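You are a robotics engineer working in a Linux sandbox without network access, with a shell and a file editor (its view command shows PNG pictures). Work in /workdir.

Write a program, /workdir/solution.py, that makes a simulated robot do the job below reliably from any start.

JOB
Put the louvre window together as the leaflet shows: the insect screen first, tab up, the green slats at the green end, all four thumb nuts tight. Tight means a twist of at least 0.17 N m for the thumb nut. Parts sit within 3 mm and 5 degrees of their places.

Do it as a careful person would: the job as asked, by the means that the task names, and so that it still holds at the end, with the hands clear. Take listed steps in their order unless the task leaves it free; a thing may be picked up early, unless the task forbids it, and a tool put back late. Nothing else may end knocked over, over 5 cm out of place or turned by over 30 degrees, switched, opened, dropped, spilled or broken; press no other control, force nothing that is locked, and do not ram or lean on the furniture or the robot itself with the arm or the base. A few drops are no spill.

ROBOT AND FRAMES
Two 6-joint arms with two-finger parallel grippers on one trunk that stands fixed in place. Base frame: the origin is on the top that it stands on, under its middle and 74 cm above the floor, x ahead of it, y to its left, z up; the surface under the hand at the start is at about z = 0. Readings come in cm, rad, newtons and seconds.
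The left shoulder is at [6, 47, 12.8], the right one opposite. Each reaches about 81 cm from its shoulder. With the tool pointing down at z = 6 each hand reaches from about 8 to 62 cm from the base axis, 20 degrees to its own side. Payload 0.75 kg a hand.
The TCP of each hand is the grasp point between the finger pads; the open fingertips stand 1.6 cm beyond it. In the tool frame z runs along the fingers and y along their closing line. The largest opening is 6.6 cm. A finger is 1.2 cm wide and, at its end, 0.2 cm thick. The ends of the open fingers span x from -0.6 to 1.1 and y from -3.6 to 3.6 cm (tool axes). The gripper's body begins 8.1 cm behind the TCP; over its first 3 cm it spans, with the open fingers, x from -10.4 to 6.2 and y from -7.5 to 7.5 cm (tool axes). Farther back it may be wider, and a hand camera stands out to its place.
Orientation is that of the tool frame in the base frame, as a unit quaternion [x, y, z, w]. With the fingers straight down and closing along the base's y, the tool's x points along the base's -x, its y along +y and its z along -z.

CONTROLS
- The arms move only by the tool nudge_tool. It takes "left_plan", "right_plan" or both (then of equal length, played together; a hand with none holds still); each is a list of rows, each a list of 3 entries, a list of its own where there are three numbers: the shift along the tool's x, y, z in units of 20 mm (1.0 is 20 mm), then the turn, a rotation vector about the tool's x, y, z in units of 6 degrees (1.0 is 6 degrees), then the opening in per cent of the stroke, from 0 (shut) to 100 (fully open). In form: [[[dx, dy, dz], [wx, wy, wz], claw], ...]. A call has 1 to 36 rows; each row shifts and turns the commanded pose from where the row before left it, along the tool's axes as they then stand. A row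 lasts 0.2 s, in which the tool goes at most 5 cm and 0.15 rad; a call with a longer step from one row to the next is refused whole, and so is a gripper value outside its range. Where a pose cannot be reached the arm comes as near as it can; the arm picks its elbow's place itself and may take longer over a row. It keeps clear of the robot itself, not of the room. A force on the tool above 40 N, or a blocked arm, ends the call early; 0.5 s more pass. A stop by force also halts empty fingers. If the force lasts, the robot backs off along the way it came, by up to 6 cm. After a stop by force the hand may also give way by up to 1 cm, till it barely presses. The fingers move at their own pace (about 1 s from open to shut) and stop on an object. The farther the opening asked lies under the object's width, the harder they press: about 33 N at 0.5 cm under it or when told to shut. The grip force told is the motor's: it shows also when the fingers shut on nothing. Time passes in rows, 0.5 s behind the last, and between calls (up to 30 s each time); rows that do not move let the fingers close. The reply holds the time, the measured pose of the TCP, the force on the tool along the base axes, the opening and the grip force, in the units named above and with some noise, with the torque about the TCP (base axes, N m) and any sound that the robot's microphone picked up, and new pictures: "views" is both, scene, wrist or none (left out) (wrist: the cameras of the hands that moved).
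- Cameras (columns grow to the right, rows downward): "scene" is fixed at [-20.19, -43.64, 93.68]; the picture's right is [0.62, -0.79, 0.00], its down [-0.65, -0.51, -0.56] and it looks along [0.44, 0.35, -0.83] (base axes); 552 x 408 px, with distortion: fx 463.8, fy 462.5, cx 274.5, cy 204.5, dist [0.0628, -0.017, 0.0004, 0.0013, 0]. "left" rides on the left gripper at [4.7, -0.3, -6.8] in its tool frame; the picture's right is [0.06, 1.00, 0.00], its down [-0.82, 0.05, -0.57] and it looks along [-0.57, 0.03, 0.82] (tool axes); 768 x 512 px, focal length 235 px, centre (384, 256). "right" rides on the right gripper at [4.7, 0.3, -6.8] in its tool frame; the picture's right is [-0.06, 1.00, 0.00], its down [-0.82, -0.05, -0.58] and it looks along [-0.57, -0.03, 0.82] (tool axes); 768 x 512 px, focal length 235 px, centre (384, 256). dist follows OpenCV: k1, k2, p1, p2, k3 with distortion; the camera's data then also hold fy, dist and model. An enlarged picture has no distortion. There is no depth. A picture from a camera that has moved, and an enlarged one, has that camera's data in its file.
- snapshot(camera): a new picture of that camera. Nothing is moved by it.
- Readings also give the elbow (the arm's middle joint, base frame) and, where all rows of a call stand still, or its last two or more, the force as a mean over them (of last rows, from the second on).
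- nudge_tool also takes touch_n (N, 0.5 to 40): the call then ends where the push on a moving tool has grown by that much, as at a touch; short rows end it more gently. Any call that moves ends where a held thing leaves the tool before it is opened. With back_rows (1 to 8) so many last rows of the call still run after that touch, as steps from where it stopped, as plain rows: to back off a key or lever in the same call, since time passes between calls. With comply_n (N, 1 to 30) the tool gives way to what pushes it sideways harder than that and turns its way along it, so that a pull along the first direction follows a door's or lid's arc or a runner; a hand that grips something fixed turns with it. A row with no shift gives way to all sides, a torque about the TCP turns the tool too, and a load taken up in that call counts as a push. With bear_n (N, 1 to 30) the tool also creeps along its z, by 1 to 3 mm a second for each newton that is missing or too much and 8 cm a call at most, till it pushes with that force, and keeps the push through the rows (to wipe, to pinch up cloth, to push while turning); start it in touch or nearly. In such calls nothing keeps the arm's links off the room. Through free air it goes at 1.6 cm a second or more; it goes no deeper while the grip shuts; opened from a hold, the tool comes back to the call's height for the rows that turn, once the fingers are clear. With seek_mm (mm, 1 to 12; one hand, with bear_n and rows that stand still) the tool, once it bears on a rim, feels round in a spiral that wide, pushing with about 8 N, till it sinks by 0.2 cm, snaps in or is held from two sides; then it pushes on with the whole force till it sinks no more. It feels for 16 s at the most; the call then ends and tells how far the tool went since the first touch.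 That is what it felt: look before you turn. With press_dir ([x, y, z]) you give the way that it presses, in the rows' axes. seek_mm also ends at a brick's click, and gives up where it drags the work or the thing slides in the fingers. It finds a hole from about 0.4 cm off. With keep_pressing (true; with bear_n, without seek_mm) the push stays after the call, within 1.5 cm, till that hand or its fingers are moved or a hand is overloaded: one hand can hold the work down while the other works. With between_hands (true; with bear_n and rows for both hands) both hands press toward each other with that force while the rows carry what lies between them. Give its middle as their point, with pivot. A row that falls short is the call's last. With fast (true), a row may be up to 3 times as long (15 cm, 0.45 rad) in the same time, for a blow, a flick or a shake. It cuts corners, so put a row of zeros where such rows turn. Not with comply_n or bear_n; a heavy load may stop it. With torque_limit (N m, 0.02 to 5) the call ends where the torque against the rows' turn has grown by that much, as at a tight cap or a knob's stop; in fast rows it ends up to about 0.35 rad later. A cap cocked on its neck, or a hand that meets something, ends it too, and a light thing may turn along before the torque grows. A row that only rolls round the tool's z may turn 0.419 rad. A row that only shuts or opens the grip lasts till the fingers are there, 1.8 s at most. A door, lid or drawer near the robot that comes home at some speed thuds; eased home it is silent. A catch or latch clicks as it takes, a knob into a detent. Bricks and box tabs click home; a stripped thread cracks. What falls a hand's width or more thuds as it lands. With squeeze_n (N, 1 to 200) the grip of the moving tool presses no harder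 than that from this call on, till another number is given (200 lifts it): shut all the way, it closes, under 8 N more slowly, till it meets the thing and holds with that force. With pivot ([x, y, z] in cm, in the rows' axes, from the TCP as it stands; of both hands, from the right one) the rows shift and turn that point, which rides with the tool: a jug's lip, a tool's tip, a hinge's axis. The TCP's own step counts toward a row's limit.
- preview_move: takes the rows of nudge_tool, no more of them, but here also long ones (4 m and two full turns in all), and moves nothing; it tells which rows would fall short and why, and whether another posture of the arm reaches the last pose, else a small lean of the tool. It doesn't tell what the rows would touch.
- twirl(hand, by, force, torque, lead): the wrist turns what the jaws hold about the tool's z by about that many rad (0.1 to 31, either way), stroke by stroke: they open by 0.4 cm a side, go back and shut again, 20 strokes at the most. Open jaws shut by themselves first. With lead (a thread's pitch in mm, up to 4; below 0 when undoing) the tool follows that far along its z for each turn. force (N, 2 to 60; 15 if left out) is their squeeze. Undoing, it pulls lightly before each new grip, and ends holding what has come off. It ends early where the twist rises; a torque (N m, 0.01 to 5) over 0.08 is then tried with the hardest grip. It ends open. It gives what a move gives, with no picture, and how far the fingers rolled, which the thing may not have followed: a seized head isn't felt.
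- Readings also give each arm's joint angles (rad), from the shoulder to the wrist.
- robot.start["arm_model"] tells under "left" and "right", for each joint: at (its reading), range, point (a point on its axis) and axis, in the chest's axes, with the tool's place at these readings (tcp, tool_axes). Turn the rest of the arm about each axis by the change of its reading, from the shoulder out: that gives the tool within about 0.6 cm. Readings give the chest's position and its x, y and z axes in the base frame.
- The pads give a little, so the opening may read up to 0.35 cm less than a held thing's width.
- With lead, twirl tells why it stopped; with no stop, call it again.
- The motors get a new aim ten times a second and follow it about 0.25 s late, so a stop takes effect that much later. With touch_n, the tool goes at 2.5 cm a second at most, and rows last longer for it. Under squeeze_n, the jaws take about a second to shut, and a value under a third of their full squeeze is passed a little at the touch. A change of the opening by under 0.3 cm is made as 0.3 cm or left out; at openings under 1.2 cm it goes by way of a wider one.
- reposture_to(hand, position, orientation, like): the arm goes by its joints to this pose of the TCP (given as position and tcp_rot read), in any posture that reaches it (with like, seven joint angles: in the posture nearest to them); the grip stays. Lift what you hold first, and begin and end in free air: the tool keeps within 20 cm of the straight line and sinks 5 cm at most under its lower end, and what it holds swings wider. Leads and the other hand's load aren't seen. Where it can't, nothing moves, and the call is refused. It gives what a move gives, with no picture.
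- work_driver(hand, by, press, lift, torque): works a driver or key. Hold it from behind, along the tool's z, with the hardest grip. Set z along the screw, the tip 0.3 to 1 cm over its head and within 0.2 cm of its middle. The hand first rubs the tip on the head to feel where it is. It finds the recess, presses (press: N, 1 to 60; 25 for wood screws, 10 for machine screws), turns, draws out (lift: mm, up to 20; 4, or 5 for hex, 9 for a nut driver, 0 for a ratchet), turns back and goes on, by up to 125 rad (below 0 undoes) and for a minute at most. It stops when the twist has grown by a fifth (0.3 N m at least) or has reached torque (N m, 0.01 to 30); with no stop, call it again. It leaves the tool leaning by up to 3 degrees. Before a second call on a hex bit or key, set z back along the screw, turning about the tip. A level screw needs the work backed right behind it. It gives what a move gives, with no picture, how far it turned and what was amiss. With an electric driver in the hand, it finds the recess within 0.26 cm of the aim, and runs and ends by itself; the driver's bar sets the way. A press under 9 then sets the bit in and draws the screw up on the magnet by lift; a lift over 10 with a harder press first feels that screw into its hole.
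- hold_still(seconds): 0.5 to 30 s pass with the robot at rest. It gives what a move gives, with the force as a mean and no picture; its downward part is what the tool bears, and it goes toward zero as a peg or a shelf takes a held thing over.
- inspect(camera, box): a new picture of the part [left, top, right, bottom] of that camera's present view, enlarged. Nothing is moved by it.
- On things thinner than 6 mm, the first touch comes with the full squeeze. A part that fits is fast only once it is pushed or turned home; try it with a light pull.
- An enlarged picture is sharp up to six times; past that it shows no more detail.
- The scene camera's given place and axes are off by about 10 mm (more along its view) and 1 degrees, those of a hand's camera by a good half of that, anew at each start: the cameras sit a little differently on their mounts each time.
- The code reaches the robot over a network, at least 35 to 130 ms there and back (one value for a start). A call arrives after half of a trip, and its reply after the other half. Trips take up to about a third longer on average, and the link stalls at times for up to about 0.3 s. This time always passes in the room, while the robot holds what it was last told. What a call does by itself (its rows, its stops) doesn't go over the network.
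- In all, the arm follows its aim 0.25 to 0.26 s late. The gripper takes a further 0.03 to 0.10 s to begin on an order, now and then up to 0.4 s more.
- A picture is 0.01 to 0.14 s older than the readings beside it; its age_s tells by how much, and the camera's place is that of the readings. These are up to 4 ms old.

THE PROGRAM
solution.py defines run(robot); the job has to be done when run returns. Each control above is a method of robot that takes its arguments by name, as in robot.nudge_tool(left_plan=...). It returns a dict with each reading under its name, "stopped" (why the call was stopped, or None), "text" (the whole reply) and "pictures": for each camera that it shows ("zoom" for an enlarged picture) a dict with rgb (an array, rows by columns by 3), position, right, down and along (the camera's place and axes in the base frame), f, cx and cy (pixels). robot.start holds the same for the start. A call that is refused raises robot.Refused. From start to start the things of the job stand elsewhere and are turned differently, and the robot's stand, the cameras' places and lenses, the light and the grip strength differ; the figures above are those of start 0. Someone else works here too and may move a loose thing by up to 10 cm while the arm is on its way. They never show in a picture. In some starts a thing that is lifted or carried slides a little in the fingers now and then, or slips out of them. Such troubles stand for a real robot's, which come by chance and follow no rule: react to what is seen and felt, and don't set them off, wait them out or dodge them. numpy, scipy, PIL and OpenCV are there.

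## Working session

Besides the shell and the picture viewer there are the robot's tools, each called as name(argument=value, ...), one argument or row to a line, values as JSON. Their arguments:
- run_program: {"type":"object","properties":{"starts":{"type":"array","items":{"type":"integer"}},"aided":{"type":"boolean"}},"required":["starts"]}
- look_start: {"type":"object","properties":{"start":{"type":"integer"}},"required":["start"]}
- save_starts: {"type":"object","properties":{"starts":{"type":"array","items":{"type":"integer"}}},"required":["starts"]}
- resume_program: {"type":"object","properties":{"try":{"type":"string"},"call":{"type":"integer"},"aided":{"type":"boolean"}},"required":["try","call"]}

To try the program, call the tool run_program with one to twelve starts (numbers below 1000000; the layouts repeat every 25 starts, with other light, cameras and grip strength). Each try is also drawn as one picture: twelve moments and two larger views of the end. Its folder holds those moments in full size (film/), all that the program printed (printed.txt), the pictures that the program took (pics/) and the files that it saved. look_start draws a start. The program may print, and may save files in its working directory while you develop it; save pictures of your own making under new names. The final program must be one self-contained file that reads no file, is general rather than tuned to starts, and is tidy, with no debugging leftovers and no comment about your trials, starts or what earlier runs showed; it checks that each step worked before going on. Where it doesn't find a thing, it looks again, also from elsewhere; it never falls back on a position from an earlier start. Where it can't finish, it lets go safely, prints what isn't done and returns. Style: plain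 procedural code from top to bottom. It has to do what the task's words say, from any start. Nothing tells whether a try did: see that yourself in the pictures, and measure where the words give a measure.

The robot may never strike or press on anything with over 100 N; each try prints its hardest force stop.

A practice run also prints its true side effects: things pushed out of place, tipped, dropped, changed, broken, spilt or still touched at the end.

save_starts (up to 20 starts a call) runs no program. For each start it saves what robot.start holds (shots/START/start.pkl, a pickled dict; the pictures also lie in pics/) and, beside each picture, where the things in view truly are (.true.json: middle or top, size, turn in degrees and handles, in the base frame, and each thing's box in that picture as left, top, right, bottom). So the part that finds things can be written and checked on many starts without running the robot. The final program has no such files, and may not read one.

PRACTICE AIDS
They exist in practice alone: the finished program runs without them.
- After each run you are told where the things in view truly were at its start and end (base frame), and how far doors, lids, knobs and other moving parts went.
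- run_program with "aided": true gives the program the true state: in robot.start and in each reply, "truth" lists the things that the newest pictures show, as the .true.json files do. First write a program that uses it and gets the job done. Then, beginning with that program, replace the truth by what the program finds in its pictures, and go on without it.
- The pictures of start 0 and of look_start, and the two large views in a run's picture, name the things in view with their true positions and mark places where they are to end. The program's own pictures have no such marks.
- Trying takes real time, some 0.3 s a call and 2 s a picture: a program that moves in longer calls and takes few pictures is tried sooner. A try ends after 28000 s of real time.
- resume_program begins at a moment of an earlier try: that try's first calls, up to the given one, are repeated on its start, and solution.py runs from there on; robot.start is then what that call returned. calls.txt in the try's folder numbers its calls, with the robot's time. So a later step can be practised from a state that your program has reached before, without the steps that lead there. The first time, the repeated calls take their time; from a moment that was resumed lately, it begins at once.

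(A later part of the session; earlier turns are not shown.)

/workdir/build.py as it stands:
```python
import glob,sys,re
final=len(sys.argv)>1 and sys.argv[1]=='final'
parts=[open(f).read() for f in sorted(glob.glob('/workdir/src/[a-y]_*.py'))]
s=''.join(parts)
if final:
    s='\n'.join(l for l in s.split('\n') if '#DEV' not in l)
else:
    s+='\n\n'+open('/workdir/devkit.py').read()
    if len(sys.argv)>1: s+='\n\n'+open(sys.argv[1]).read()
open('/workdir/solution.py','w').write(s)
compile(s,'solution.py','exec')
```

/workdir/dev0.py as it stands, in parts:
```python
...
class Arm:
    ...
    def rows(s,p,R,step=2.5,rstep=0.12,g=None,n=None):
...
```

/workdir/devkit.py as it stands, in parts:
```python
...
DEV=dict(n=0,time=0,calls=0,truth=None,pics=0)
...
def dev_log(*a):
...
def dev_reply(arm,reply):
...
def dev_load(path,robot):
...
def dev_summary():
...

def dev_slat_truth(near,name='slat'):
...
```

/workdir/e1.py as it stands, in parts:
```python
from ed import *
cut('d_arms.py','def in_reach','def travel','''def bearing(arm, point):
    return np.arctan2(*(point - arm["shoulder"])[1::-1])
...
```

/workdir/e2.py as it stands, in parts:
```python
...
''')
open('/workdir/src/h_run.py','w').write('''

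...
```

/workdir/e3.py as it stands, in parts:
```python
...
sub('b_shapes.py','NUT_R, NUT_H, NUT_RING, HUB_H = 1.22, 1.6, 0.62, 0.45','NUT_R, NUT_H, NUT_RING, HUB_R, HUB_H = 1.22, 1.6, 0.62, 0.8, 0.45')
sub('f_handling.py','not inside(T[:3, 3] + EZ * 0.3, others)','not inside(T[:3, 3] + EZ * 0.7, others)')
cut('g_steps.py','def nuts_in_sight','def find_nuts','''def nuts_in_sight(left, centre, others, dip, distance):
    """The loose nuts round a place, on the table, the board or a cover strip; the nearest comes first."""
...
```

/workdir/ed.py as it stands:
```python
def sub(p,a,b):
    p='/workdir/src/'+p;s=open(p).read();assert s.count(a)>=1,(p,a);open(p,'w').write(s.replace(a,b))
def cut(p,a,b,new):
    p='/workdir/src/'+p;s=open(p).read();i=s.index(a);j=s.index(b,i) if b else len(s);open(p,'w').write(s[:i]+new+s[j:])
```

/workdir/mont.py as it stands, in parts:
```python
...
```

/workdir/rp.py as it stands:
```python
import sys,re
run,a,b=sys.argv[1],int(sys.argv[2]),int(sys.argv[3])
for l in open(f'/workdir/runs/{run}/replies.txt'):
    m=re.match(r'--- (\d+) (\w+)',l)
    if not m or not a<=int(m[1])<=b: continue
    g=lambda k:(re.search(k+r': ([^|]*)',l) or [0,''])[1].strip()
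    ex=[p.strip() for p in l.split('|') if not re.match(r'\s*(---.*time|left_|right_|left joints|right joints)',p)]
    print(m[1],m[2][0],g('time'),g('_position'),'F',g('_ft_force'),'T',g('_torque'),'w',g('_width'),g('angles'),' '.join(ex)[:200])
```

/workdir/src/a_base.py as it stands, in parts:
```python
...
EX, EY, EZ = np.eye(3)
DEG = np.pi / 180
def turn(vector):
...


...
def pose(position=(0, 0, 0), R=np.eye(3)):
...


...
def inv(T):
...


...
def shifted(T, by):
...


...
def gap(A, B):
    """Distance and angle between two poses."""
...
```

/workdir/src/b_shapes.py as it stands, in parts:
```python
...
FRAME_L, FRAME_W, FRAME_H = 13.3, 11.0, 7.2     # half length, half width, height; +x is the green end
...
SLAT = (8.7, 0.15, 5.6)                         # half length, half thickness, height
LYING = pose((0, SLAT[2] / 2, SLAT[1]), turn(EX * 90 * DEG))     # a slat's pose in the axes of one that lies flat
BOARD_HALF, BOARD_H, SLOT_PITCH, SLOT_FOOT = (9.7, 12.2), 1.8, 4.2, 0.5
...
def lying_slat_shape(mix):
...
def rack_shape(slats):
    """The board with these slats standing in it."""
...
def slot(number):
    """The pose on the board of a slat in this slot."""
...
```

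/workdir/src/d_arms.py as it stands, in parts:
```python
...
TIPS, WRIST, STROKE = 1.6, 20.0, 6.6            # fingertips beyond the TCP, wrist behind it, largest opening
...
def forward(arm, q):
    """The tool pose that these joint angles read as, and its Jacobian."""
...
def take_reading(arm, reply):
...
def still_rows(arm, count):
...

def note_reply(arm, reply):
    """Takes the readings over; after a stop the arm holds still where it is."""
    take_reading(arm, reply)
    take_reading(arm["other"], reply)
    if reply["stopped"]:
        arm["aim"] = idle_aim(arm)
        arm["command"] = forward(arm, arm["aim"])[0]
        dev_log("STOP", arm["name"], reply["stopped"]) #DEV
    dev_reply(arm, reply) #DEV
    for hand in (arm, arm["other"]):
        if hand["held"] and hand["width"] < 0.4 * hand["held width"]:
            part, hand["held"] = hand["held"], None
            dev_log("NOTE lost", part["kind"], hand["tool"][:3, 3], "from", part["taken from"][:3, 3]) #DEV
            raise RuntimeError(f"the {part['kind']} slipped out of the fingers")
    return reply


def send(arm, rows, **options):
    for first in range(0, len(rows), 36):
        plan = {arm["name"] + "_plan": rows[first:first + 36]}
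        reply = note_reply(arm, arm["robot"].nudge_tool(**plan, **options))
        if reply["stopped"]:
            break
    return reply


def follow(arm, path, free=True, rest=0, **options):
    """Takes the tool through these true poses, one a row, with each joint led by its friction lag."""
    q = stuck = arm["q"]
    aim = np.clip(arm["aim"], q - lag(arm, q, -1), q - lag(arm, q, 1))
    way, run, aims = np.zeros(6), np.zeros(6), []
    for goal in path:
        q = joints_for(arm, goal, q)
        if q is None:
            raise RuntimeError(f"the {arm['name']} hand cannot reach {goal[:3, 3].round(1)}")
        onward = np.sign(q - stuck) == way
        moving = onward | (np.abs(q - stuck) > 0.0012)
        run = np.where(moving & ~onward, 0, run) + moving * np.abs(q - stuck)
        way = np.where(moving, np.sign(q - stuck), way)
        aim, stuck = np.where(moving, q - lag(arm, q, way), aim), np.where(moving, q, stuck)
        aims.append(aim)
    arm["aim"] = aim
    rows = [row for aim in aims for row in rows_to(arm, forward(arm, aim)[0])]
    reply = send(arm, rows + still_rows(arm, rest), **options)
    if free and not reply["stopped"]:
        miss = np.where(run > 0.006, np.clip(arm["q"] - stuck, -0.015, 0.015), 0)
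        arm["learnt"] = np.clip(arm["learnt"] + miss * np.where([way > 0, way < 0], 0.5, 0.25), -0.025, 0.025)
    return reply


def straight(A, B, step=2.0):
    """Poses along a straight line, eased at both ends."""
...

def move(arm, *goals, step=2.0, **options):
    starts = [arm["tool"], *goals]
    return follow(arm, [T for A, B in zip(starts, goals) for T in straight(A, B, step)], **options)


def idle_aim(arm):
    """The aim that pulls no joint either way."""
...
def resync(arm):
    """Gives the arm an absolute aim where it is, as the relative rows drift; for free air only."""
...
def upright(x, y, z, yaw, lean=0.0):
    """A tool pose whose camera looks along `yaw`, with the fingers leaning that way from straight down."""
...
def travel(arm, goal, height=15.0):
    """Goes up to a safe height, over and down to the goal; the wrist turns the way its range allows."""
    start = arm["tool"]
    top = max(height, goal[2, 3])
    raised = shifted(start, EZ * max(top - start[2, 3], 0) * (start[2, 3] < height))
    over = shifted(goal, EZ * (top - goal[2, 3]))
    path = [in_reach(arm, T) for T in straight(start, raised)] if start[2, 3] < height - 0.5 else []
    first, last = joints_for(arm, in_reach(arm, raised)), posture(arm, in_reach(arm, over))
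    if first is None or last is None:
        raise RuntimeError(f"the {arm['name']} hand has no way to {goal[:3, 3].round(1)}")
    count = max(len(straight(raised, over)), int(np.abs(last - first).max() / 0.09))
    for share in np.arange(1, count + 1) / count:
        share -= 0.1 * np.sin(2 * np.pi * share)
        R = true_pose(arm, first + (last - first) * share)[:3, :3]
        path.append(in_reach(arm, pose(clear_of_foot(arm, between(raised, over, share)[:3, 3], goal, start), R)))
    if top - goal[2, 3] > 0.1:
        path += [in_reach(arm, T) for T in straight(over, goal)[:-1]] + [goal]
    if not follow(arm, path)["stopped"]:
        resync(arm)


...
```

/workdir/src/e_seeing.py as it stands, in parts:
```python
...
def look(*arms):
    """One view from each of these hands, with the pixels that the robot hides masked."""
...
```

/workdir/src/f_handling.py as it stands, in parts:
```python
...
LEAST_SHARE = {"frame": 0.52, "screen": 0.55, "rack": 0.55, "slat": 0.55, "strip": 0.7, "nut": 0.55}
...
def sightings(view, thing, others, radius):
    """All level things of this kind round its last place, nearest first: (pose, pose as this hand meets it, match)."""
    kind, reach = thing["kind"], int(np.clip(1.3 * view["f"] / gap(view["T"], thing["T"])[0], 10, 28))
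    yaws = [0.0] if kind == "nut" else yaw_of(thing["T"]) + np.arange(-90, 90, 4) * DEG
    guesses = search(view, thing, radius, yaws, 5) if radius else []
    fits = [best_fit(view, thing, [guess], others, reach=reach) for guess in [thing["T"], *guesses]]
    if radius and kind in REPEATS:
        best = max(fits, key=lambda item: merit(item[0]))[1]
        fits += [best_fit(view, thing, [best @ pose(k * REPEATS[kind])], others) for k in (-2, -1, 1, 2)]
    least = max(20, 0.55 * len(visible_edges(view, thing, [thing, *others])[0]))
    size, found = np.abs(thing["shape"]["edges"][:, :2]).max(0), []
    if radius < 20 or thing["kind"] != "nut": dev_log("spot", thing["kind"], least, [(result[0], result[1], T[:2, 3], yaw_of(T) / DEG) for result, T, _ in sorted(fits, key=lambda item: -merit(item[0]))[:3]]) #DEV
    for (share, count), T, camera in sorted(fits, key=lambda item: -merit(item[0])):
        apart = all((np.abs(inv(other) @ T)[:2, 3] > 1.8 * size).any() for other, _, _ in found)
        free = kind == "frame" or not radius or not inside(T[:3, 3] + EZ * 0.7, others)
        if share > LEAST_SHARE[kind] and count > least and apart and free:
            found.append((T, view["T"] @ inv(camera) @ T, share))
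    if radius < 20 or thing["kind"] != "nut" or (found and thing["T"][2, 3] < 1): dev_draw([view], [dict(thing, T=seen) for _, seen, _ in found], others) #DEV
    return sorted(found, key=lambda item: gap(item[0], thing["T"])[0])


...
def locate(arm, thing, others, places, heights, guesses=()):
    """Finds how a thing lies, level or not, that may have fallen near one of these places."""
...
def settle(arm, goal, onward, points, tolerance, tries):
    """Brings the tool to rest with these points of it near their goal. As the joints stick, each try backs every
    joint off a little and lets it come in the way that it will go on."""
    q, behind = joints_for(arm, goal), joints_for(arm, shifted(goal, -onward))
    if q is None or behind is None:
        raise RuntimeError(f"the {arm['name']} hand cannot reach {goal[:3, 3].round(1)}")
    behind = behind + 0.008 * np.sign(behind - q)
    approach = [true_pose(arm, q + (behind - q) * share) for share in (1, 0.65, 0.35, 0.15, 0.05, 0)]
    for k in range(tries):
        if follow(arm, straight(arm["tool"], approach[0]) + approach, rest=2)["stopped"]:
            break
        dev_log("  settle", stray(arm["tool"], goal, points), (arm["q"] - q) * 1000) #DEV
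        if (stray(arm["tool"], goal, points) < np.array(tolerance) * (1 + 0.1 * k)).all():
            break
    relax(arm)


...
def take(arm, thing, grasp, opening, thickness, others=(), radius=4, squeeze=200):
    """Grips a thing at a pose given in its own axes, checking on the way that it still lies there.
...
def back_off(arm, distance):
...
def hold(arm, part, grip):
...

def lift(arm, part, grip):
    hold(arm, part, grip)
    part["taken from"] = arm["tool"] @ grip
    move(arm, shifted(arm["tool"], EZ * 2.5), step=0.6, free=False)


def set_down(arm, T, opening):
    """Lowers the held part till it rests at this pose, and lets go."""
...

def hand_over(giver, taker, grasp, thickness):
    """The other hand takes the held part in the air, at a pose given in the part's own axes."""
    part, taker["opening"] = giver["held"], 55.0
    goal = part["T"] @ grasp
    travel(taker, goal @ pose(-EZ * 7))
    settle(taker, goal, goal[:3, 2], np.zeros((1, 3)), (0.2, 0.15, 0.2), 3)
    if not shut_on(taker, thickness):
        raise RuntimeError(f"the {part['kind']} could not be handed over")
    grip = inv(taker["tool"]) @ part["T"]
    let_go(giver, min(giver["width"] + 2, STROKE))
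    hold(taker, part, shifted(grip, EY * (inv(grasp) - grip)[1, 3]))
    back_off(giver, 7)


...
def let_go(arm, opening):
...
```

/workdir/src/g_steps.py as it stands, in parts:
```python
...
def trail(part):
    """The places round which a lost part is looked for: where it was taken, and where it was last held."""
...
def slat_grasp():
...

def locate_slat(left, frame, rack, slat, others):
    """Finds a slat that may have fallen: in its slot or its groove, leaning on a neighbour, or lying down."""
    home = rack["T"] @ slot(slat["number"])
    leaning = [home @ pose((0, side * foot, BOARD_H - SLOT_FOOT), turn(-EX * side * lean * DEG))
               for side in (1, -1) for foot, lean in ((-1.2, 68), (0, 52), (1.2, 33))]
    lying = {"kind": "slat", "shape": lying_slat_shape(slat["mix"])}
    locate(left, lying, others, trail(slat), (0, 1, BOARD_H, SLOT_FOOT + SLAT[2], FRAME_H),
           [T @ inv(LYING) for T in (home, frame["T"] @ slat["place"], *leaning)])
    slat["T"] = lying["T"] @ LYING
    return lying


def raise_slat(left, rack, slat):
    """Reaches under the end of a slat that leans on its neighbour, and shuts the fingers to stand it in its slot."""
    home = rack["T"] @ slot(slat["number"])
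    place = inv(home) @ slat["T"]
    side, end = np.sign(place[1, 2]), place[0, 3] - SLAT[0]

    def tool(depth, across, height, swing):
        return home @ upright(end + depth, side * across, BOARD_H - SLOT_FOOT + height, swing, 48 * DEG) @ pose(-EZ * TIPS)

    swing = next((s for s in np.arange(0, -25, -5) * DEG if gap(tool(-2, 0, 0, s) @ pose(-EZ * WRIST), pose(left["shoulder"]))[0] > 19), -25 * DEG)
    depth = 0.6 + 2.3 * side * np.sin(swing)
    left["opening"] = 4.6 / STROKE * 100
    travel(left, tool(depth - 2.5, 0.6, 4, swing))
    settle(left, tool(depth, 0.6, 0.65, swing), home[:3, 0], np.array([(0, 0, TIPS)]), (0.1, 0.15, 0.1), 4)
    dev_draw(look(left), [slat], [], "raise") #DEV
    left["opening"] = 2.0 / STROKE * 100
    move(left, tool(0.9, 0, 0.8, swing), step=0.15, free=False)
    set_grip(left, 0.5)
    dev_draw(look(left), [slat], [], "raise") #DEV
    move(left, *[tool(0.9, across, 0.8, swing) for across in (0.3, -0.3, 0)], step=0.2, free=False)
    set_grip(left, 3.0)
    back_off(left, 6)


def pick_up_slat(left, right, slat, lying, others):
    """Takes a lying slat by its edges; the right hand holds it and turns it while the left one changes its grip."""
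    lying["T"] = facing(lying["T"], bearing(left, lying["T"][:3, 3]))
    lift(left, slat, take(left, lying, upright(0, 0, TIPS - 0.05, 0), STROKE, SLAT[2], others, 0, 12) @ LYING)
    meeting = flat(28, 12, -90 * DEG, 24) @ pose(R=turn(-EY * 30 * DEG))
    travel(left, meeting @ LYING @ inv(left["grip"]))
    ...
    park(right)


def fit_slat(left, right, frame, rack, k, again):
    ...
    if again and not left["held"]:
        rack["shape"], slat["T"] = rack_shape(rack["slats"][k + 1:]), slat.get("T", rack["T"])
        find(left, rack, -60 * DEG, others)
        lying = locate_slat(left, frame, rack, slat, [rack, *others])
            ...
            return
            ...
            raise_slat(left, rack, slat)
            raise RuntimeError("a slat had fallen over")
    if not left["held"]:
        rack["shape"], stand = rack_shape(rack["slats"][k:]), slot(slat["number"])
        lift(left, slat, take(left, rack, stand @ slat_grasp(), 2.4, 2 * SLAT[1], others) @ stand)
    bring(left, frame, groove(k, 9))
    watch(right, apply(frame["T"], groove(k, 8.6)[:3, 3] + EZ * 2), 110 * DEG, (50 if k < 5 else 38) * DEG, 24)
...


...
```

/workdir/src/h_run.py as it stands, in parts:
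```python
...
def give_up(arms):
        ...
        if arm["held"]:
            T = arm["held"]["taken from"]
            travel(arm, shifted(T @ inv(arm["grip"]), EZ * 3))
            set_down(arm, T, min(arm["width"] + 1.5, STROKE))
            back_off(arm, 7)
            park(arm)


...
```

```bash
cd /workdir && cat > e4.py <<'EOF'
from ed import *
sub('f_handling.py','if share > LEAST_SHARE[kind] and count','if share > LEAST_SHARE[kind] - (0 if radius else 0.12) and count')
EOF
python3 e4.py; cat > x11.py <<'EOF'
def run(robot):
    cell=dev_load('/workdir/runs/037_start8/state_lean.pkl',robot)
    (left,right),frame,rack=cell['arms'],cell['frame'],cell['rack']
    slat=rack['slats'][0]
    slat['taken from']=rack['T']@slot(slat['number'])
    for k in range(2):
        try:
            fit_slat(left,right,frame,rack,0,True); break
        except RuntimeError as e: print('ERR',e); look(left); print(dev_slat_truth(slat['taken from'][:3,3]))
    dev_summary()
EOF
python3 build.py x11.py
```

```text
(no output)
```

resume_program(
  try="037_start8",
  call=15,
  aided=true,
)

```text
start 8: the program ran to its end; ended at 84 s after 26 calls; force stops 0; side effects: louvre slat4 is still touched; picture: runs/040_start8/film.png
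truly, at the start (base frame, cm): louvre frame middle [36.0, -3.7, 4.4], turned -92.0 degrees; insect screen middle [35.5, -24.9, 1.0], turned -91.0 degrees; white slat middle [16.7, 22.2, 3.3], turned -97.0 degrees; white slat middle [25.0, 21.1, 3.3], turned -97.0 degrees; white slat middle [29.2, 20.6, 3.3], turned -97.0 degrees; white slat middle [37.5, 19.6, 3.3], turned -97.0 degrees; green slat middle [20.8, 21.6, 3.3], turned -97.0 degrees; green slat middle [33.3, 20.1, 3.3], turned -97.0 degrees; cover strip middle [35.0, -38.8, 1.6], turned -93.0 degrees; cover strip middle [34.7, -45.0, 1.6], turned -93.0 degrees; thumb nut middle [6.6, 22.7, 0.8], turned -9.0 degrees; thumb nut middle [19.8, 35.6, 0.8], turned -54.0 degrees; thumb nut middle [44.7, 27.6, 0.8], turned -111.0 degrees; thumb nut middle [50.2, 34.3, 0.8], turned 85.0 degrees; slat board middle [27.1, 20.9, 0.9], turned -97.0 degrees; leaflet middle [67.1, -12.3, 13.3], turned -105.0 degrees
truly, at the end (base frame, cm): louvre frame middle [36.0, -3.7, 4.4], turned -92.0 degrees; insect screen middle [35.5, -24.9, 1.0], turned -91.0 degrees; white slat middle [16.7, 22.2, 3.3], turned -97.0 degrees; white slat middle [25.0, 21.1, 3.3], turned -97.0 degrees; white slat middle [29.2, 20.6, 3.3], turned -97.0 degrees; white slat middle [37.5, 19.6, 3.3], turned -97.0 degrees; green slat middle [24.1, -10.2, 11.4], turned -2.0 degrees; cover strip middle [35.0, -38.8, 1.6], turned -93.0 degrees; cover strip middle [34.7, -45.0, 1.6], turned -93.0 degrees; thumb nut middle [6.6, 22.7, 0.8], turned -9.0 degrees; thumb nut middle [19.8, 35.6, 0.8], turned -54.0 degrees; thumb nut middle [44.7, 27.6, 0.8], turned -111.0 degrees; thumb nut middle [50.2, 34.3, 0.8], turned 85.0 degrees; slat board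 middle [27.1, 20.9, 0.9], turned -97.0 degrees; strip rest middle [34.8, -41.9, 0.6], turned -93.0 degrees; leaflet middle [67.1, -12.3, 13.3], turned -105.0 degrees
ERR the slat is not where it should be
([25.0, 21.1, 3.3], -97.0, 0, [0.5, 6.1])
ERR the right hand has no way to [ 27.8 -20.6  24.9]
([25.0, 21.1, 3.3], -97.0, 0, [0.5, 6.1])
twists [] entered 0 gripped 1 started 0 |  119   48.6 NOTE located slat (0.89 127) [21.00 21.55 3.30] [-66.09 74.32 -73.55]
```

```bash
cd /workdir && head -c 600 runs/037_start8/calls.txt; echo; wc -l runs/037_start8/calls.txt; sed -n 108,112p runs/037_start8/calls.txt | cut -c1-150
```

```text
1 1.4 s reposture_to
2 2.2 s reposture_to
3 5.5 s nudge_tool
4 6.3 s reposture_to
5 8.4 s nudge_tool
6 9.2 s reposture_to
7 10.0 s nudge_tool
8 16.4 s nudge_tool
9 17.2 s reposture_to
10 18.0 s nudge_tool
11 21.9 s nudge_tool
12 22.8 s reposture_to
13 23.6 s nudge_tool
14 28.6 s nudge_tool
15 29.5 s reposture_to
16 30.3 s nudge_tool
17 37.2 s nudge_tool
18 38.1 s reposture_to
19 38.9 s nudge_tool
20 46.4 s nudge_tool
21 47.2 s reposture_to
22 48.1 s nudge_tool
23 55.6 s nudge_tool
24 56.5 s reposture_to
25 61.5 s nudge_tool
26 62.4 s reposture_to
27 63.2 s nudge_tool
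28 69.0 s nudge_tool
29 69
126 runs/037_start8/calls.txt
108 237.9 s nudge_tool
109 238.8 s reposture_to
110 239.6 s nudge_tool
111 242.3 s nudge_tool
112 243.2 s reposture_to
```

resume_program(
  try="037_start8",
  call=110,
  aided=true,
)

```text
start 8: the program ran to its end; ended at 357 s after 54 calls; force stops 0; side effects: none; picture: runs/041_start8/film.png
truly, at the start (base frame, cm): louvre frame middle [36.0, -3.7, 4.4], turned -92.0 degrees; insect screen middle [35.5, -24.9, 1.0], turned -91.0 degrees; white slat middle [16.7, 22.2, 3.3], turned -97.0 degrees; white slat middle [25.0, 21.1, 3.3], turned -97.0 degrees; white slat middle [29.2, 20.6, 3.3], turned -97.0 degrees; white slat middle [37.5, 19.6, 3.3], turned -97.0 degrees; green slat middle [20.8, 21.6, 3.3], turned -97.0 degrees; green slat middle [33.3, 20.1, 3.3], turned -97.0 degrees; cover strip middle [35.0, -38.8, 1.6], turned -93.0 degrees; cover strip middle [34.7, -45.0, 1.6], turned -93.0 degrees; thumb nut middle [6.6, 22.7, 0.8], turned -9.0 degrees; thumb nut middle [19.8, 35.6, 0.8], turned -54.0 degrees; thumb nut middle [44.7, 27.6, 0.8], turned -111.0 degrees; thumb nut middle [50.2, 34.3, 0.8], turned 85.0 degrees; slat board middle [27.1, 20.9, 0.9], turned -97.0 degrees; leaflet middle [67.1, -12.3, 13.3], turned -105.0 degrees
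truly, at the end (base frame, cm): louvre frame middle [24.5, -6.4, 4.4], turned 179.0 degrees; insect screen middle [24.6, -6.6, 1.5], turned 179.0 degrees; white slat middle [16.5, 22.2, 3.3], turned -97.0 degrees; white slat middle [25.0, 21.1, 3.3], turned -97.0 degrees; white slat middle [29.2, 20.6, 3.3], turned -97.0 degrees; white slat middle [37.5, 19.6, 3.3], turned -97.0 degrees; green slat middle [18.8, 22.0, 3.5], turned -97.0 degrees; green slat middle [33.3, 20.1, 3.3], turned -97.0 degrees; cover strip middle [35.0, -38.8, 1.6], turned -93.0 degrees; cover strip middle [34.7, -45.0, 1.6], turned -93.0 degrees; thumb nut middle [6.6, 22.7, 0.8], turned -9.0 degrees; thumb nut middle [19.8, 35.6, 0.8], turned -54.0 degrees; thumb nut middle [44.7, 27.6, 0.8], turned -111.0 degrees; thumb nut middle [50.2, 34.3, 0.8], turned 85.0 degrees; corroded impeller middle [26.0, 48.0, 1.2], turned -70.0 degrees; pump cover middle [24.0, 67.0, 16.6], turned -90.0 degrees
ERR a slat had fallen over
([18.8, 22.0, 3.5], -97.0, 53, [1.7, 5.3])
ERR a slat had fallen over
([18.8, 22.0, 3.5], -97.0, 53, [1.7, 5.3])
twists [] entered 0 gripped 0 started 0 |  119  255.2 NOTE located slat (0.70 183) [18.98 21.83 3.37] [-28.17 31.54 -92.88] ;  128  273.6 STOP left stopped in row 3 (left hand): the arm was blocked (hand on something outside); ;  146  313.4 NOTE located slat (0.70 183) [18.98 21.82 3.38] [-28.39 31.84 -92.73]
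```

```bash
cd /workdir && d=$(ls -d runs/04[1-9]_* | tail -1); echo $d; grep -v "  locate" $d/log.txt | cut -c1-200 | head -40; grep "  locate" $d/log.txt | sort -k4 -r | head -6; ls $d/o | grep jpg | tr '\n' ' '
```

```text
runs/041_start8
 113  244.2 spot rack 196.90 ((0.72 359 [27.35 20.80] -96.53) (0.72 359 [27.36 20.82] -96.60) (0.72 359 [27.36 20.82] -96.62))
 119  255.2 NOTE located slat (0.70 183) [18.98 21.83 3.37] [-28.17 31.54 -92.88]
 119  255.2 left slat [18.01 35.64 27.50]
 123  268.1   settle [0.04 0.08 2.69] [-103.67 -78.56 -23.37 -125.07 95.53 56.57]
 124  269.3   settle [0.80 0.75 3.44] [-161.39 -76.56 -22.27 -177.49 131.14 48.26]
 125  270.6   settle [1.71 1.24 4.15] [-221.60 -43.76 -37.05 -232.35 172.80 25.94]
 126  271.8   settle [2.87 1.48 5.44] [-303.23 -17.57 -62.95 -300.76 219.96 0.98]
 128  273.6 STOP left stopped in row 3 (left hand): the arm was blocked (hand on something outside); the commanded pose is now the measured one
 140  302.5 spot rack 179.85 ((0.67 327 [27.37 20.79] -96.54) (0.67 327 [27.39 20.79] -96.61) (0.67 327 [27.38 20.80] -96.63))
 146  313.4 NOTE located slat (0.70 183) [18.98 21.82 3.38] [-28.39 31.84 -92.73]
 146  313.4 left slat [17.99 35.60 27.52]
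 150  326.4   settle [0.17 0.22 2.62] [-96.62 -92.92 -14.05 -116.67 90.86 76.98]
 151  327.6   settle [0.71 1.04 3.15] [-151.50 -78.14 -11.21 -169.19 124.06 58.60]
 152  330.5   settle [1.08 1.20 3.21] [-167.35 -59.61 -14.55 -182.49 131.61 52.81]
 153  331.7   settle [1.80 1.79 4.07] [-231.36 -50.68 -19.64 -235.85 172.29 44.35]
 146  313.4   locate (0.87 78) [24.77 -16.02 4.52] [-121.03 1.28 -0.44] from [24.77 -16.27 4.97]
 119  255.2   locate (0.87 78) [24.77 -16.01 4.50] [-120.49 0.41 -0.55] from [24.77 -16.27 4.97]
 119  255.2   locate (0.70 183) [18.98 21.83 3.37] [-28.17 31.54 -92.88] from [19.64 21.68 2.71]
 146  313.4   locate (0.70 183) [18.98 21.82 3.38] [-28.39 31.84 -92.73] from [19.67 21.67 2.71]
 146  313.4   locate (0.70 183) [18.97 21.82 3.38] [-28.44 31.89 -92.72] from [18.83 21.77 3.41]
 119  255.2   locate (0.70 183) [18.96 21.83 3.39] [-28.07 31.50 -92.88] from [18.80 21.78 3.41]
0113_1.jpg 0119_2loc.jpg 0128_3raise.jpg 0131_4raise.jpg 0140_5.jpg 0146_6loc.jpg 0155_7raise.jpg 0159_8raise.jpg 
```

```bash
cd /workdir && python3 rp.py 041_start8 120 131 | cut -c1-330; python3 mont.py v/a.png 2 0.8 runs/041_start8/o/0119_2loc.jpg && python3 mont.py v/a.png 1 0.75 runs/041_start8/o/0119_2loc.jpg runs/041_start8/o/0128_3raise.jpg
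```

```text
120 l 265.3 [21.35, 33.28, 6.82] F [1.7, -0.6, 0.8] T [-0.03, 0.08, -0.06] w 4.6 [0.038, -0.204, 0.0, 2.602, 0.794, 1.168, -2.267] 
121 l 266.2 [21.4, 33.27, 6.6] F [2.5, -0.6, 0.2] T [-0.04, 0.06, -0.09] w 4.6 [-0.016, -0.204, 0.0, 2.651, 0.874, 1.15, -2.443] 
122 l 267.0 [21.35, 33.28, 6.55] F [0.7, 0.5, -1.1] T [-0.07, 0.05, -0.01] w 4.6 [-0.017, -0.204, 0.0, 2.655, 0.876, 1.148, -2.445] 
123 l 268.1 [21.25, 32.7, 4.97] F [0.3, -0.6, 2.8] T [-0.07, 0.07, -0.08] w 4.6 [0.01, -0.138, 0.0, 2.674, 0.925, 1.086, -2.519] left hand out of reach, approached as far as the arm can: row 2 (row 2: the arm would meet the robot's body; short by 1.0 cm and 0.0 rad)
124 l 269.3 [20.85, 33.88, 4.92] F [-1.7, -1.5, 1.7] T [-0.02, 0.01, 0.04] w 4.6 [-0.047, -0.136, 0.0, 2.676, 0.873, 1.122, -2.525] left hand out of reach, approached as far as the arm can: row 2 (row 2: the arm would meet the robot's body; short by 0.6 cm and 0.0 rad)
125 l 270.6 [20.65, 35.1, 4.72] F [-2.2, 0.7, 2.4] T [-0.02, 0.05, -0.07] w 4.6 [-0.106, -0.105, 0.0, 2.66, 0.817, 1.164, -2.548] left hand out of reach, approached as far as the arm can: row 3 (row 3: the arm would meet the robot's body; short by 0.3 cm and 0.0 rad)
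126 l 271.8 [20.81, 36.85, 4.73] F [0.4, 1.7, 3.2] T [-0.04, 0.1, -0.09] w 4.6 [-0.188, -0.079, 0.0, 2.634, 0.749, 1.211, -2.573] left hand out of reach, approached as far as the arm can: row 3 (row 3: the arm would meet the robot's body; short by 0.7 cm and 0.017 rad)
127 l 272.8 [21.36, 42.43, 6.08] F [-2.4, -2.0, 0.4] T [0.03, -0.06, 0.08] w 4.6 [-0.403, -0.019, 0.0, 2.51, 0.546, 1.395, -2.613] 
128 l 273.6 [21.34, 42.6, 6.07] F [-3.1, -2.0, 1.0] T [0.06, -0.07, 0.07] w 4.6 [-0.408, -0.016, 0.0, 2.506, 0.541, 1.398, -2.616] 
129 l 274.9 [21.51, 44.66, 6.67] F [0.8, 0.0, -0.7] T [-0.1, 0.07, -0.03] w 2.0 [-0.466, 0.026, 0.0, 2.442, 0.473, 1.475, -2.634] the left wrist leant on something, up to 41 N hardest press of base, trunk or arm so far: 41 N stops so far: 1 stopped in row 3 (left hand): the arm was blocked (hand on something outside); the comman
130 l 276.2 [21.52, 44.67, 6.65] F [-0.2, -0.2, 0.8] T [-0.04, 0.06, -0.02] w 0.6 [-0.466, 0.026, 0.0, 2.442, 0.473, 1.473, -2.635] the left wrist leant on something, up to 7 N hardest press of base, trunk or arm so far: 41 N stops so far: 1
131 l 277.0 [21.52, 44.67, 6.65] F [-0.1, -1.5, 0.5] T [-0.06, 0.01, -0.01] w 0.6 [-0.466, 0.026, 0.0, 2.442, 0.473, 1.473, -2.635] hardest press of base, trunk or arm so far: 41 N stops so far: 1
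```

View /workdir/v/a.png

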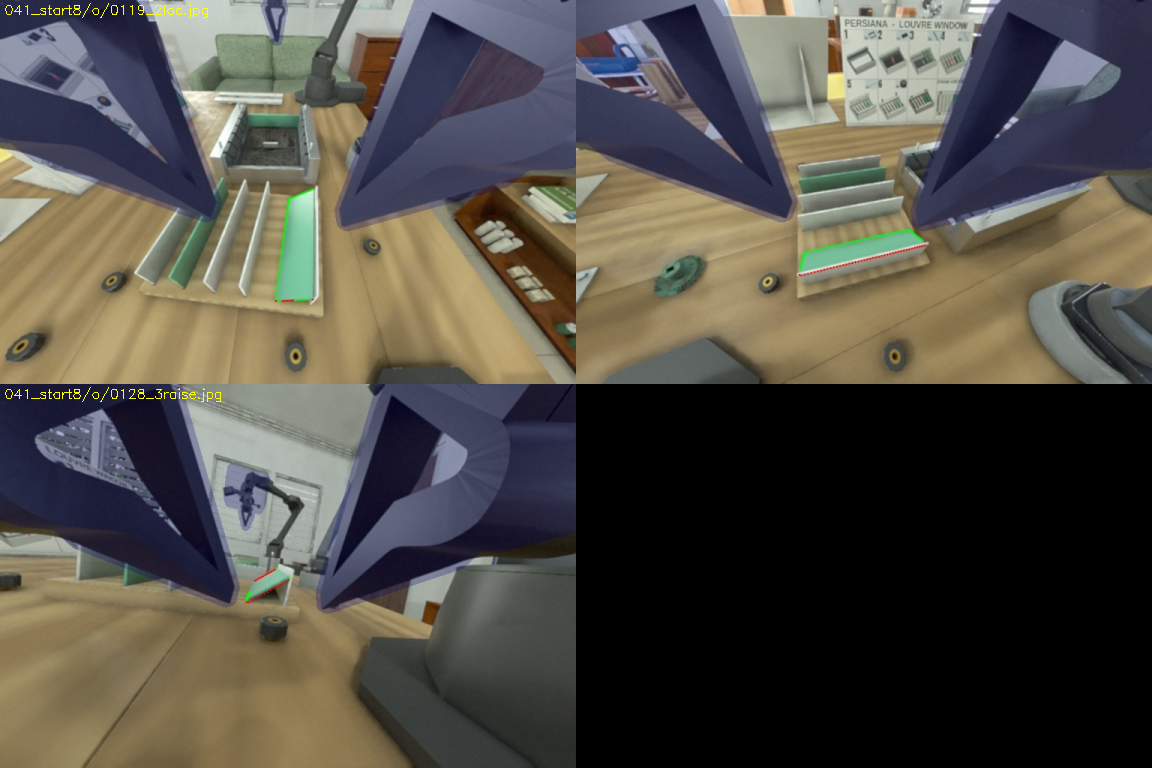

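```bash
cd /workdir && cat > e5.py <<'EOF'
from ed import *
cut('d_arms.py','def note_reply','def follow','''def note_reply(arm, reply):
    """Takes the readings over, and raises where a part was lost or the arm did not get through its move."""
    take_reading(arm, reply)
    take_reading(arm["other"], reply)
    short = "out of reach" in reply["text"]
    if reply["stopped"] or short:
        arm["aim"] = idle_aim(arm)
        arm["command"] = forward(arm, arm["aim"])[0]
        dev_log("STOP", arm["name"], reply["stopped"] or "short") #DEV
    dev_reply(arm, reply) #DEV
    for hand in (arm, arm["other"]):
        if hand["held"] and hand["width"] < 0.4 * hand["held width"]:
            part, hand["held"] = hand["held"], None
            dev_log("NOTE lost", part["kind"], hand["tool"][:3, 3], "from", part["taken from"][:3, 3]) #DEV
            raise RuntimeError(f"the {part['kind']} slipped out of the fingers")
    if short or (reply["stopped"] and "torque grew" not in reply["stopped"]):
        raise RuntimeError(f"the {arm['name']} hand was stopped on its way")
    return reply


def send(arm, rows, **options):
    for first in range(0, len(rows), 36):
        plan = {arm["name"] + "_plan": rows[first:first + 36]}
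        reply = note_reply(arm, arm["robot"].nudge_tool(**plan, **options))
        if reply["stopped"]:
            break
    return reply


''')
sub('d_arms.py','''def follow(arm, path, free=True, rest=0, **options):''','''def follow(arm, path, free=True, rest=0):''')
sub('d_arms.py','''    reply = send(arm, rows + still_rows(arm, rest), **options)
    if free and not reply["stopped"]:''','''    send(arm, rows + still_rows(arm, rest))
    if free:''')
sub('d_arms.py',''', -0.025, 0.025)
    return reply
''',''', -0.025, 0.025)
''')
sub('d_arms.py','''def move(arm, *goals, step=2.0, **options):
    starts = [arm["tool"], *goals]
    return follow(arm, [T for A, B in zip(starts, goals) for T in straight(A, B, step)], **options)''','''def move(arm, *goals, step=2.0, free=True):
    starts = [arm["tool"], *goals]
    follow(arm, [T for A, B in zip(starts, goals) for T in straight(A, B, step)], free)''')
sub('d_arms.py','''    if not follow(arm, path)["stopped"]:
        resync(arm)''','''    follow(arm, path)
    resync(arm)''')
sub('f_handling.py','''        if follow(arm, straight(arm["tool"], approach[0]) + approach, rest=2)["stopped"]:
            break
''','''        follow(arm, straight(arm["tool"], approach[0]) + approach, rest=2)
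''')
cut('g_steps.py','def locate_slat','def pick_up_slat','''def locate_slat(left, frame, rack, slat, others):
    """Finds a slat that may have fallen: in its slot, leaning on a neighbour, lying down, or where it was let go."""
    home = rack["T"] @ slot(slat["number"])
    guesses = [home] + [home @ pose((0, side * foot, BOARD_H - SLOT_FOOT), turn(-EX * side * lean * DEG))
                        for side in (1, -1) for foot, lean in ((-1.2, 68), (0, 52), (1.2, 33))]
    if gap(slat.setdefault("T", home), frame["T"] @ slat["place"])[0] < 2:
        guesses.append(slat["T"])
    lying = {"kind": "slat", "shape": lying_slat_shape(slat["mix"])}
    locate(left, lying, others, trail(slat), (0, 1, BOARD_H, SLOT_FOOT + SLAT[2], FRAME_H), [T @ inv(LYING) for T in guesses])
    slat["T"] = lying["T"] @ LYING
    return lying


def raise_slat(left, rack, slat, standing, others):
    """Lifts the neighbour that a slat leans on, and with it pushes that slat up and back into its slot."""
    side = np.sign((inv(rack["T"]) @ slat["T"])[1, 2])
    for prop in standing:
        if prop["number"] == slat["number"] + side:
            stand = slot(prop["number"])
            grip = take(left, rack, stand @ upright(0, 0, SLAT[2] + TIPS - 0.7, 0), 2.0, 2 * SLAT[1], others) @ stand
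            lift(left, prop, grip, 1.7)
            sweep = ((1.2, 2.6), (2.6, 3.3), (4.1, 3.4), (0, 2.5), (0, 1.5))
            move(left, *[prop["taken from"] @ pose((0, -side * by, z)) @ inv(grip) for by, z in sweep], step=0.4)
            return put_back(left)


''')
sub('g_steps.py','''        rack["shape"], slat["T"] = rack_shape(rack["slats"][k + 1:]), slat.get("T", rack["T"])
''','''        rack["shape"] = rack_shape(rack["slats"][k + 1:])
''')
sub('g_steps.py','''            raise_slat(left, rack, slat)
''','''            raise_slat(left, rack, slat, rack["slats"][k + 1:], others)
''')
sub('f_handling.py','''def lift(arm, part, grip):
    hold(arm, part, grip)
    part["taken from"] = arm["tool"] @ grip
    move(arm, shifted(arm["tool"], EZ * 2.5), step=0.6, free=False)
''','''def lift(arm, part, grip, height=2.5):
    hold(arm, part, grip)
    part["taken from"] = arm["tool"] @ grip
    move(arm, shifted(arm["tool"], EZ * height), step=0.6, free=False)
''')
sub('f_handling.py','''def hand_over(''','''def put_back(arm):
    """Lowers the held part to where it was taken from, feeling to both sides for a slot on the way."""
    goal = arm["held"]["taken from"] @ inv(arm["grip"])
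    settle(arm, shifted(goal, EZ * 1.6), -EZ, arm["grip"][None, :3, 3], (0.1, 0.07, 0.3), 4)
    feeling = [shifted(goal, EZ * z + goal[:3, 1] * aside) for z, aside in ((1, 0), (0.8, 0.25), (0.8, -0.25), (0.6, 0), (0, 0))]
    move(arm, *feeling, step=0.2, free=False)
    dev_log("put back", (arm["tool"] - goal)[:3, 3], DEV["reply"][arm["name"] + "_ft_force"]) #DEV
    let_go(arm, min(arm["width"] + 1.5, STROKE))
    back_off(arm, 6)


def hand_over(''')
sub('h_run.py','''            T = arm["held"]["taken from"]
            travel(arm, shifted(T @ inv(arm["grip"]), EZ * 3))
            set_down(arm, T, min(arm["width"] + 1.5, STROKE))
            back_off(arm, 7)
''','''            travel(arm, shifted(arm["held"]["taken from"] @ inv(arm["grip"]), EZ * 3))
            put_back(arm)
''')
EOF
python3 e5.py; grep -l "out of reach" runs/03[3-4]_*/replies.txt; python3 build.py x11.py
```

```text
runs/034_start7/replies.txt
```

resume_program(
  try="037_start8",
  call=110,
  aided=true,
)

```text
start 8: the program ran to its end; ended at 363 s after 65 calls; force stops 0; side effects: none; picture: runs/042_start8/film.png
truly, at the start (base frame, cm): louvre frame middle [36.0, -3.7, 4.4], turned -92.0 degrees; insect screen middle [35.5, -24.9, 1.0], turned -91.0 degrees; white slat middle [16.7, 22.2, 3.3], turned -97.0 degrees; white slat middle [25.0, 21.1, 3.3], turned -97.0 degrees; white slat middle [29.2, 20.6, 3.3], turned -97.0 degrees; white slat middle [37.5, 19.6, 3.3], turned -97.0 degrees; green slat middle [20.8, 21.6, 3.3], turned -97.0 degrees; green slat middle [33.3, 20.1, 3.3], turned -97.0 degrees; cover strip middle [35.0, -38.8, 1.6], turned -93.0 degrees; cover strip middle [34.7, -45.0, 1.6], turned -93.0 degrees; thumb nut middle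 [6.6, 22.7, 0.8], turned -9.0 degrees; thumb nut middle [19.8, 35.6, 0.8], turned -54.0 degrees; thumb nut middle [44.7, 27.6, 0.8], turned -111.0 degrees; thumb nut middle [50.2, 34.3, 0.8], turned 85.0 degrees; slat board middle [27.1, 20.9, 0.9], turned -97.0 degrees; leaflet middle [67.1, -12.3, 13.3], turned -105.0 degrees
truly, at the end (base frame, cm): louvre frame middle [24.5, -6.4, 4.4], turned 179.0 degrees; insect screen middle [24.6, -6.6, 1.5], turned 179.0 degrees; white slat middle [16.5, 22.0, 3.3], turned -97.0 degrees; white slat middle [25.0, 21.1, 3.3], turned -97.0 degrees; white slat middle [29.2, 20.6, 3.3], turned -97.0 degrees; white slat middle [37.5, 19.6, 3.3], turned -97.0 degrees; green slat middle [21.0, 21.6, 3.3], turned -97.0 degrees; green slat middle [33.3, 20.1, 3.3], turned -97.0 degrees; cover strip middle [35.0, -38.8, 1.6], turned -93.0 degrees; cover strip middle [34.7, -45.0, 1.6], turned -93.0 degrees; thumb nut middle [6.6, 22.7, 0.8], turned -9.0 degrees; thumb nut middle [19.8, 35.6, 0.8], turned -54.0 degrees; thumb nut middle [44.7, 27.6, 0.8], turned -111.0 degrees; thumb nut middle [50.2, 34.3, 0.8], turned 85.0 degrees; slat board middle [27.1, 20.9, 0.9], turned -97.0 degrees; strip rest middle [34.8, -41.9, 0.6], turned -93.0 degrees
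ERR a slat had fallen over
([21.0, 21.6, 3.3], -97.0, 4, [0.5, 6.1])
ERR the rack could not be gripped
([21.0, 21.6, 3.3], -97.0, 4, [0.5, 6.1])
twists [] entered 0 gripped 1 started 0 |  119  255.3 NOTE located slat (0.70 184) [18.96 21.84 3.44] [-28.01 31.49 -92.79] ;  145  310.0 NOTE located slat (0.89 127) [21.20 21.49 3.36] [-68.36 76.74 -71.73] ;  151  323.8 NOTE take again rack False (0.07 0.00) ;  158  335.2 NOTE take again rack False (0.13 0.00) ;  166  349.4 NOTE take again rack False (0.07 0.00) ;  173  360.6 NOTE take again rack False (0.06 0.00)
```

```bash
cd /workdir && d=$(ls -d runs/04[1-9]_* | tail -1); echo $d; grep -v "  locate" $d/log.txt | cut -c1-170 | head -24
```

```text
runs/042_start8
 113  244.2 spot rack 196.90 ((0.72 359 [27.35 20.79] -96.60) (0.71 359 [27.35 20.83] -96.58) (0.71 359 [27.33 20.77] -96.63))
 119  255.3 NOTE located slat (0.70 184) [18.96 21.84 3.44] [-28.01 31.49 -92.79]
 119  255.3 left slat [18.03 35.58 27.57]
 122  263.7 spot rack 97.90 ((0.63 175 [27.22 20.97] -96.58) (0.59 173 [27.40 22.57] -96.58) (0.58 188 [27.13 20.30] -96.65))
 123  266.9   settle [0.01 0.05 0.04] [6.42 -1.75 3.11 -7.10 -3.37 6.62]
 125  268.6 spot rack 55.00 ((0.51 99 [27.14 21.02] -96.42))
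 125  268.6 gripped rack [0.01 -0.02 -0.05]
 126  270.1   width 0.21
 129  281.1   settle [0.16 0.05 0.05] [-0.64 -3.96 5.99 -1.09 -1.47 -1.73]
 130  283.7   settle [0.00 0.01 0.01] [-3.08 -0.39 0.71 3.30 -1.04 -7.60]
 132  288.8 put back [0.28 -0.24 1.04] (-2.10 5.10 23.40)
 139  298.9 spot rack 197.45 ((0.74 359 [27.38 20.75] -96.44) (0.74 359 [27.37 20.77] -96.52) (0.74 359 [27.38 20.80] -96.50))
 145  310.0 NOTE located slat (0.89 127) [21.20 21.49 3.36] [-68.36 76.74 -71.73]
 145  310.0 left slat [13.29 34.54 27.91]
 148  318.8 spot rack 120.45 ((0.59 219 [27.34 20.73] -96.51) (0.59 219 [27.34 20.75] -96.53) (0.57 202 [31.59 20.29] -96.64))
 149  322.1   settle [0.03 0.04 0.01] [1.80 0.29 -0.06 -2.28 2.42 4.10]
 151  323.8 spot rack 52.80 ((0.37 97 [27.32 20.74] -96.39))
 151  323.8 NOTE take again rack False (0.07 0.00)
 155  330.2 spot rack 121.00 ((0.59 223 [27.35 20.75] -96.52) (0.59 223 [27.33 20.75] -96.55) (0.57 206 [31.59 20.30] -96.62))
 156  333.5   settle [0.03 0.09 0.09] [4.15 3.56 -0.59 -1.72 0.90 3.57]
 158  335.2 spot rack 50.05 ((0.35 102 [27.68 20.36] -96.57))
 158  335.2 NOTE take again rack False (0.13 0.00)
 162  341.7 spot rack 121.55 ((0.60 222 [27.32 20.77] -96.48) (0.60 222 [27.34 20.77] -96.46) (0.58 203 [31.59 20.32] -96.54))
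 163  345.0   settle [0.11 0.05 0.04] [2.61 2.31 -1.02 2.00 -1.25 -4.07]
```

```bash
cd /workdir && cat > e6.py <<'EOF'
from ed import *
cut('g_steps.py','def raise_slat','def pick_up_slat','''def raise_slat(left, rack, slat, standing, others):
    """Lifts the neighbour that a slat leans on, and with it pushes that slat up and back into its slot."""
    side = np.sign((inv(rack["T"]) @ slat["T"])[1, 2])
    for prop in standing:
        if prop["number"] == slat["number"] + side:
            home = rack["T"] @ slot(prop["number"])
            prop["T"] = home @ pose(R=turn(-EX * side * 3 * DEG))
            board = dict(rack, shape=rack_shape([other for other in standing if other is not prop]))
            grip = take(left, prop, upright(0, 0, SLAT[2] + TIPS - 0.7, 0), 2.0, 2 * SLAT[1], [board, slat, *others], 0)
            lift(left, prop, grip, 1.7)
            prop["taken from"] = home
            sweep = ((1.2, 2.6), (2.6, 3.3), (4.1, 3.4), (0, 2.5))
            move(left, *[home @ pose((0, -side * by, z)) @ inv(grip) for by, z in sweep], step=0.4)
            return put_back(left)


''')
sub('g_steps.py','''            raise RuntimeError("a slat had fallen over")
    if not left["held"]:
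''','''            raise RuntimeError("a slat had fallen over")
        else:
            lift(left, slat, take(left, slat, slat_grasp(), 2.4, 2 * SLAT[1], [rack, *others], 0))
    elif not left["held"]:
''')
sub('f_handling.py','''((1, 0), (0.8, 0.25), (0.8, -0.25), (0.6, 0), (0, 0))''','''((1.1, 0), (1, 0.4), (0.9, -0.4), (0.7, 0), (0, 0))''')
EOF
python3 e6.py; python3 build.py x11.py
```

```text
(no output)
```

resume_program(
  try="037_start8",
  call=110,
  aided=true,
)

```text
start 8: the program ran to its end; ended at 363 s after 59 calls; force stops 0; side effects: none; picture: runs/043_start8/film.png
truly, at the start (base frame, cm): louvre frame middle [36.0, -3.7, 4.4], turned -92.0 degrees; insect screen middle [35.5, -24.9, 1.0], turned -91.0 degrees; white slat middle [16.7, 22.2, 3.3], turned -97.0 degrees; white slat middle [25.0, 21.1, 3.3], turned -97.0 degrees; white slat middle [29.2, 20.6, 3.3], turned -97.0 degrees; white slat middle [37.5, 19.6, 3.3], turned -97.0 degrees; green slat middle [20.8, 21.6, 3.3], turned -97.0 degrees; green slat middle [33.3, 20.1, 3.3], turned -97.0 degrees; cover strip middle [35.0, -38.8, 1.6], turned -93.0 degrees; cover strip middle [34.7, -45.0, 1.6], turned -93.0 degrees; thumb nut middle [6.6, 22.7, 0.8], turned -9.0 degrees; thumb nut middle [19.8, 35.6, 0.8], turned -54.0 degrees; thumb nut middle [44.7, 27.6, 0.8], turned -111.0 degrees; thumb nut middle [50.2, 34.3, 0.8], turned 85.0 degrees; slat board middle [27.1, 20.9, 0.9], turned -97.0 degrees; leaflet middle [67.1, -12.3, 13.3], turned -105.0 degrees
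truly, at the end (base frame, cm): louvre frame middle [24.5, -6.4, 4.4], turned 179.0 degrees; insect screen middle [24.6, -6.6, 1.5], turned 179.0 degrees; white slat middle [16.6, 22.3, 3.3], turned -97.0 degrees; white slat middle [25.0, 21.1, 3.3], turned -97.0 degrees; white slat middle [29.2, 20.6, 3.3], turned -97.0 degrees; white slat middle [37.5, 19.6, 3.3], turned -97.0 degrees; green slat middle [24.2, -16.1, 4.8], turned -1.0 degrees; green slat middle [33.3, 20.1, 3.3], turned -97.0 degrees; cover strip middle [35.0, -38.8, 1.6], turned -93.0 degrees; cover strip middle [34.7, -45.0, 1.6], turned -93.0 degrees; thumb nut middle [6.6, 22.7, 0.8], turned -9.0 degrees; thumb nut middle [19.8, 35.6, 0.8], turned -54.0 degrees; thumb nut middle [44.7, 27.6, 0.8], turned -111.0 degrees; thumb nut middle [50.2, 34.3, 0.8], turned 85.0 degrees; strip rest middle [34.8, -41.9, 0.6], turned -93.0 degrees; slat board middle [27.1, 20.9, 0.9], turned -97.0 degrees
ERR a slat had fallen over
([21.0, 21.6, 3.3], -97.0, 4, [0.5, 6.1])
twists [] entered 1 gripped 2 started 0 |  119  255.4 NOTE located slat (0.70 226) [19.03 21.80 3.38] [-29.66 33.20 -92.46] ;  144  308.3 NOTE located slat (0.89 126) [21.17 21.51 3.34] [-68.60 77.01 -71.69]
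```

```bash
cd /workdir && d=$(ls -d runs/04[1-9]_* | tail -1); echo $d; grep -v "  locate" $d/log.txt | cut -c1-150 | head -24
```

```text
runs/043_start8
 113  244.2 spot rack 196.90 ((0.71 358 [27.36 20.81] -96.51) (0.71 358 [27.36 20.81] -96.53) (0.71 358 [27.35 20.80] -96.45))
 119  255.4 NOTE located slat (0.70 226) [19.03 21.80 3.38] [-29.66 33.20 -92.46]
 119  255.4 left slat [17.90 35.55 27.55]
 122  263.9 spot slat 28.60 ((0.91 52 [16.79 22.02] -96.41))
 123  266.8   settle [0.05 0.04 0.07] [0.71 -0.68 3.69 -0.64 -3.38 -0.31]
 125  268.6 spot slat 26.95 ((0.90 49 [16.82 22.03] -96.54))
 125  268.6 gripped slat [0.06 -0.04 0.07]
 126  270.1   width 0.21
 129  280.4   settle [0.09 0.02 0.01] [-0.71 -2.92 2.75 -1.83 -0.58 -3.65]
 131  286.5 put back [0.04 0.03 0.07] (-0.10 -1.00 1.80)
 138  297.2 spot rack 196.90 ((0.78 358 [27.36 20.82] -96.64) (0.78 358 [27.36 20.82] -96.67) (0.78 358 [27.35 20.79] -96.59))
 144  308.3 NOTE located slat (0.89 126) [21.17 21.51 3.34] [-68.60 77.01 -71.69]
 144  308.3 left slat [13.32 34.58 27.90]
 147  317.4 spot slat 30.80 ((0.81 56 [21.09 21.51] -96.48))
 148  320.3   settle [0.04 0.06 0.01] [-1.87 -0.21 0.24 3.89 3.29 -4.99]
 150  321.9 spot slat 30.80 ((0.73 55 [21.08 21.57] -96.51))
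 150  321.9 gripped slat [-0.01 -0.05 -0.01]
 151  323.4   width 0.21
 157  339.8 relate slat ((0.64 526) (0.83 135)) off place [-0.23 0.43 8.62] [0.81 -0.34 0.04] grip [-2.32 -0.01 4.16] [0.11 0.62 -0.14] frame [25.08 -
 158  342.7   settle [0.02 0.34 0.19] [-1.01 4.37 -1.11 -3.00 5.68 6.07]
 159  345.4   settle [0.01 0.20 0.22] [1.26 3.02 3.56 -5.33 -6.77 5.52]
 160  348.1   settle [0.09 0.32 0.13] [-1.60 -0.41 6.74 11.31 -0.55 -5.49]
 161  350.7   settle [0.03 0.03 0.09] [-1.60 3.18 -4.43 3.87 4.39 -7.63]
 164  355.4 relate slat ((0.65 479) (0.81 131)) off place [-0.08 0.02 4.83] [0.43 -0.23 -0.17] grip [-2.33 0.02 4.25] [-0.06 -0.17 -0.06] frame [25.09
```

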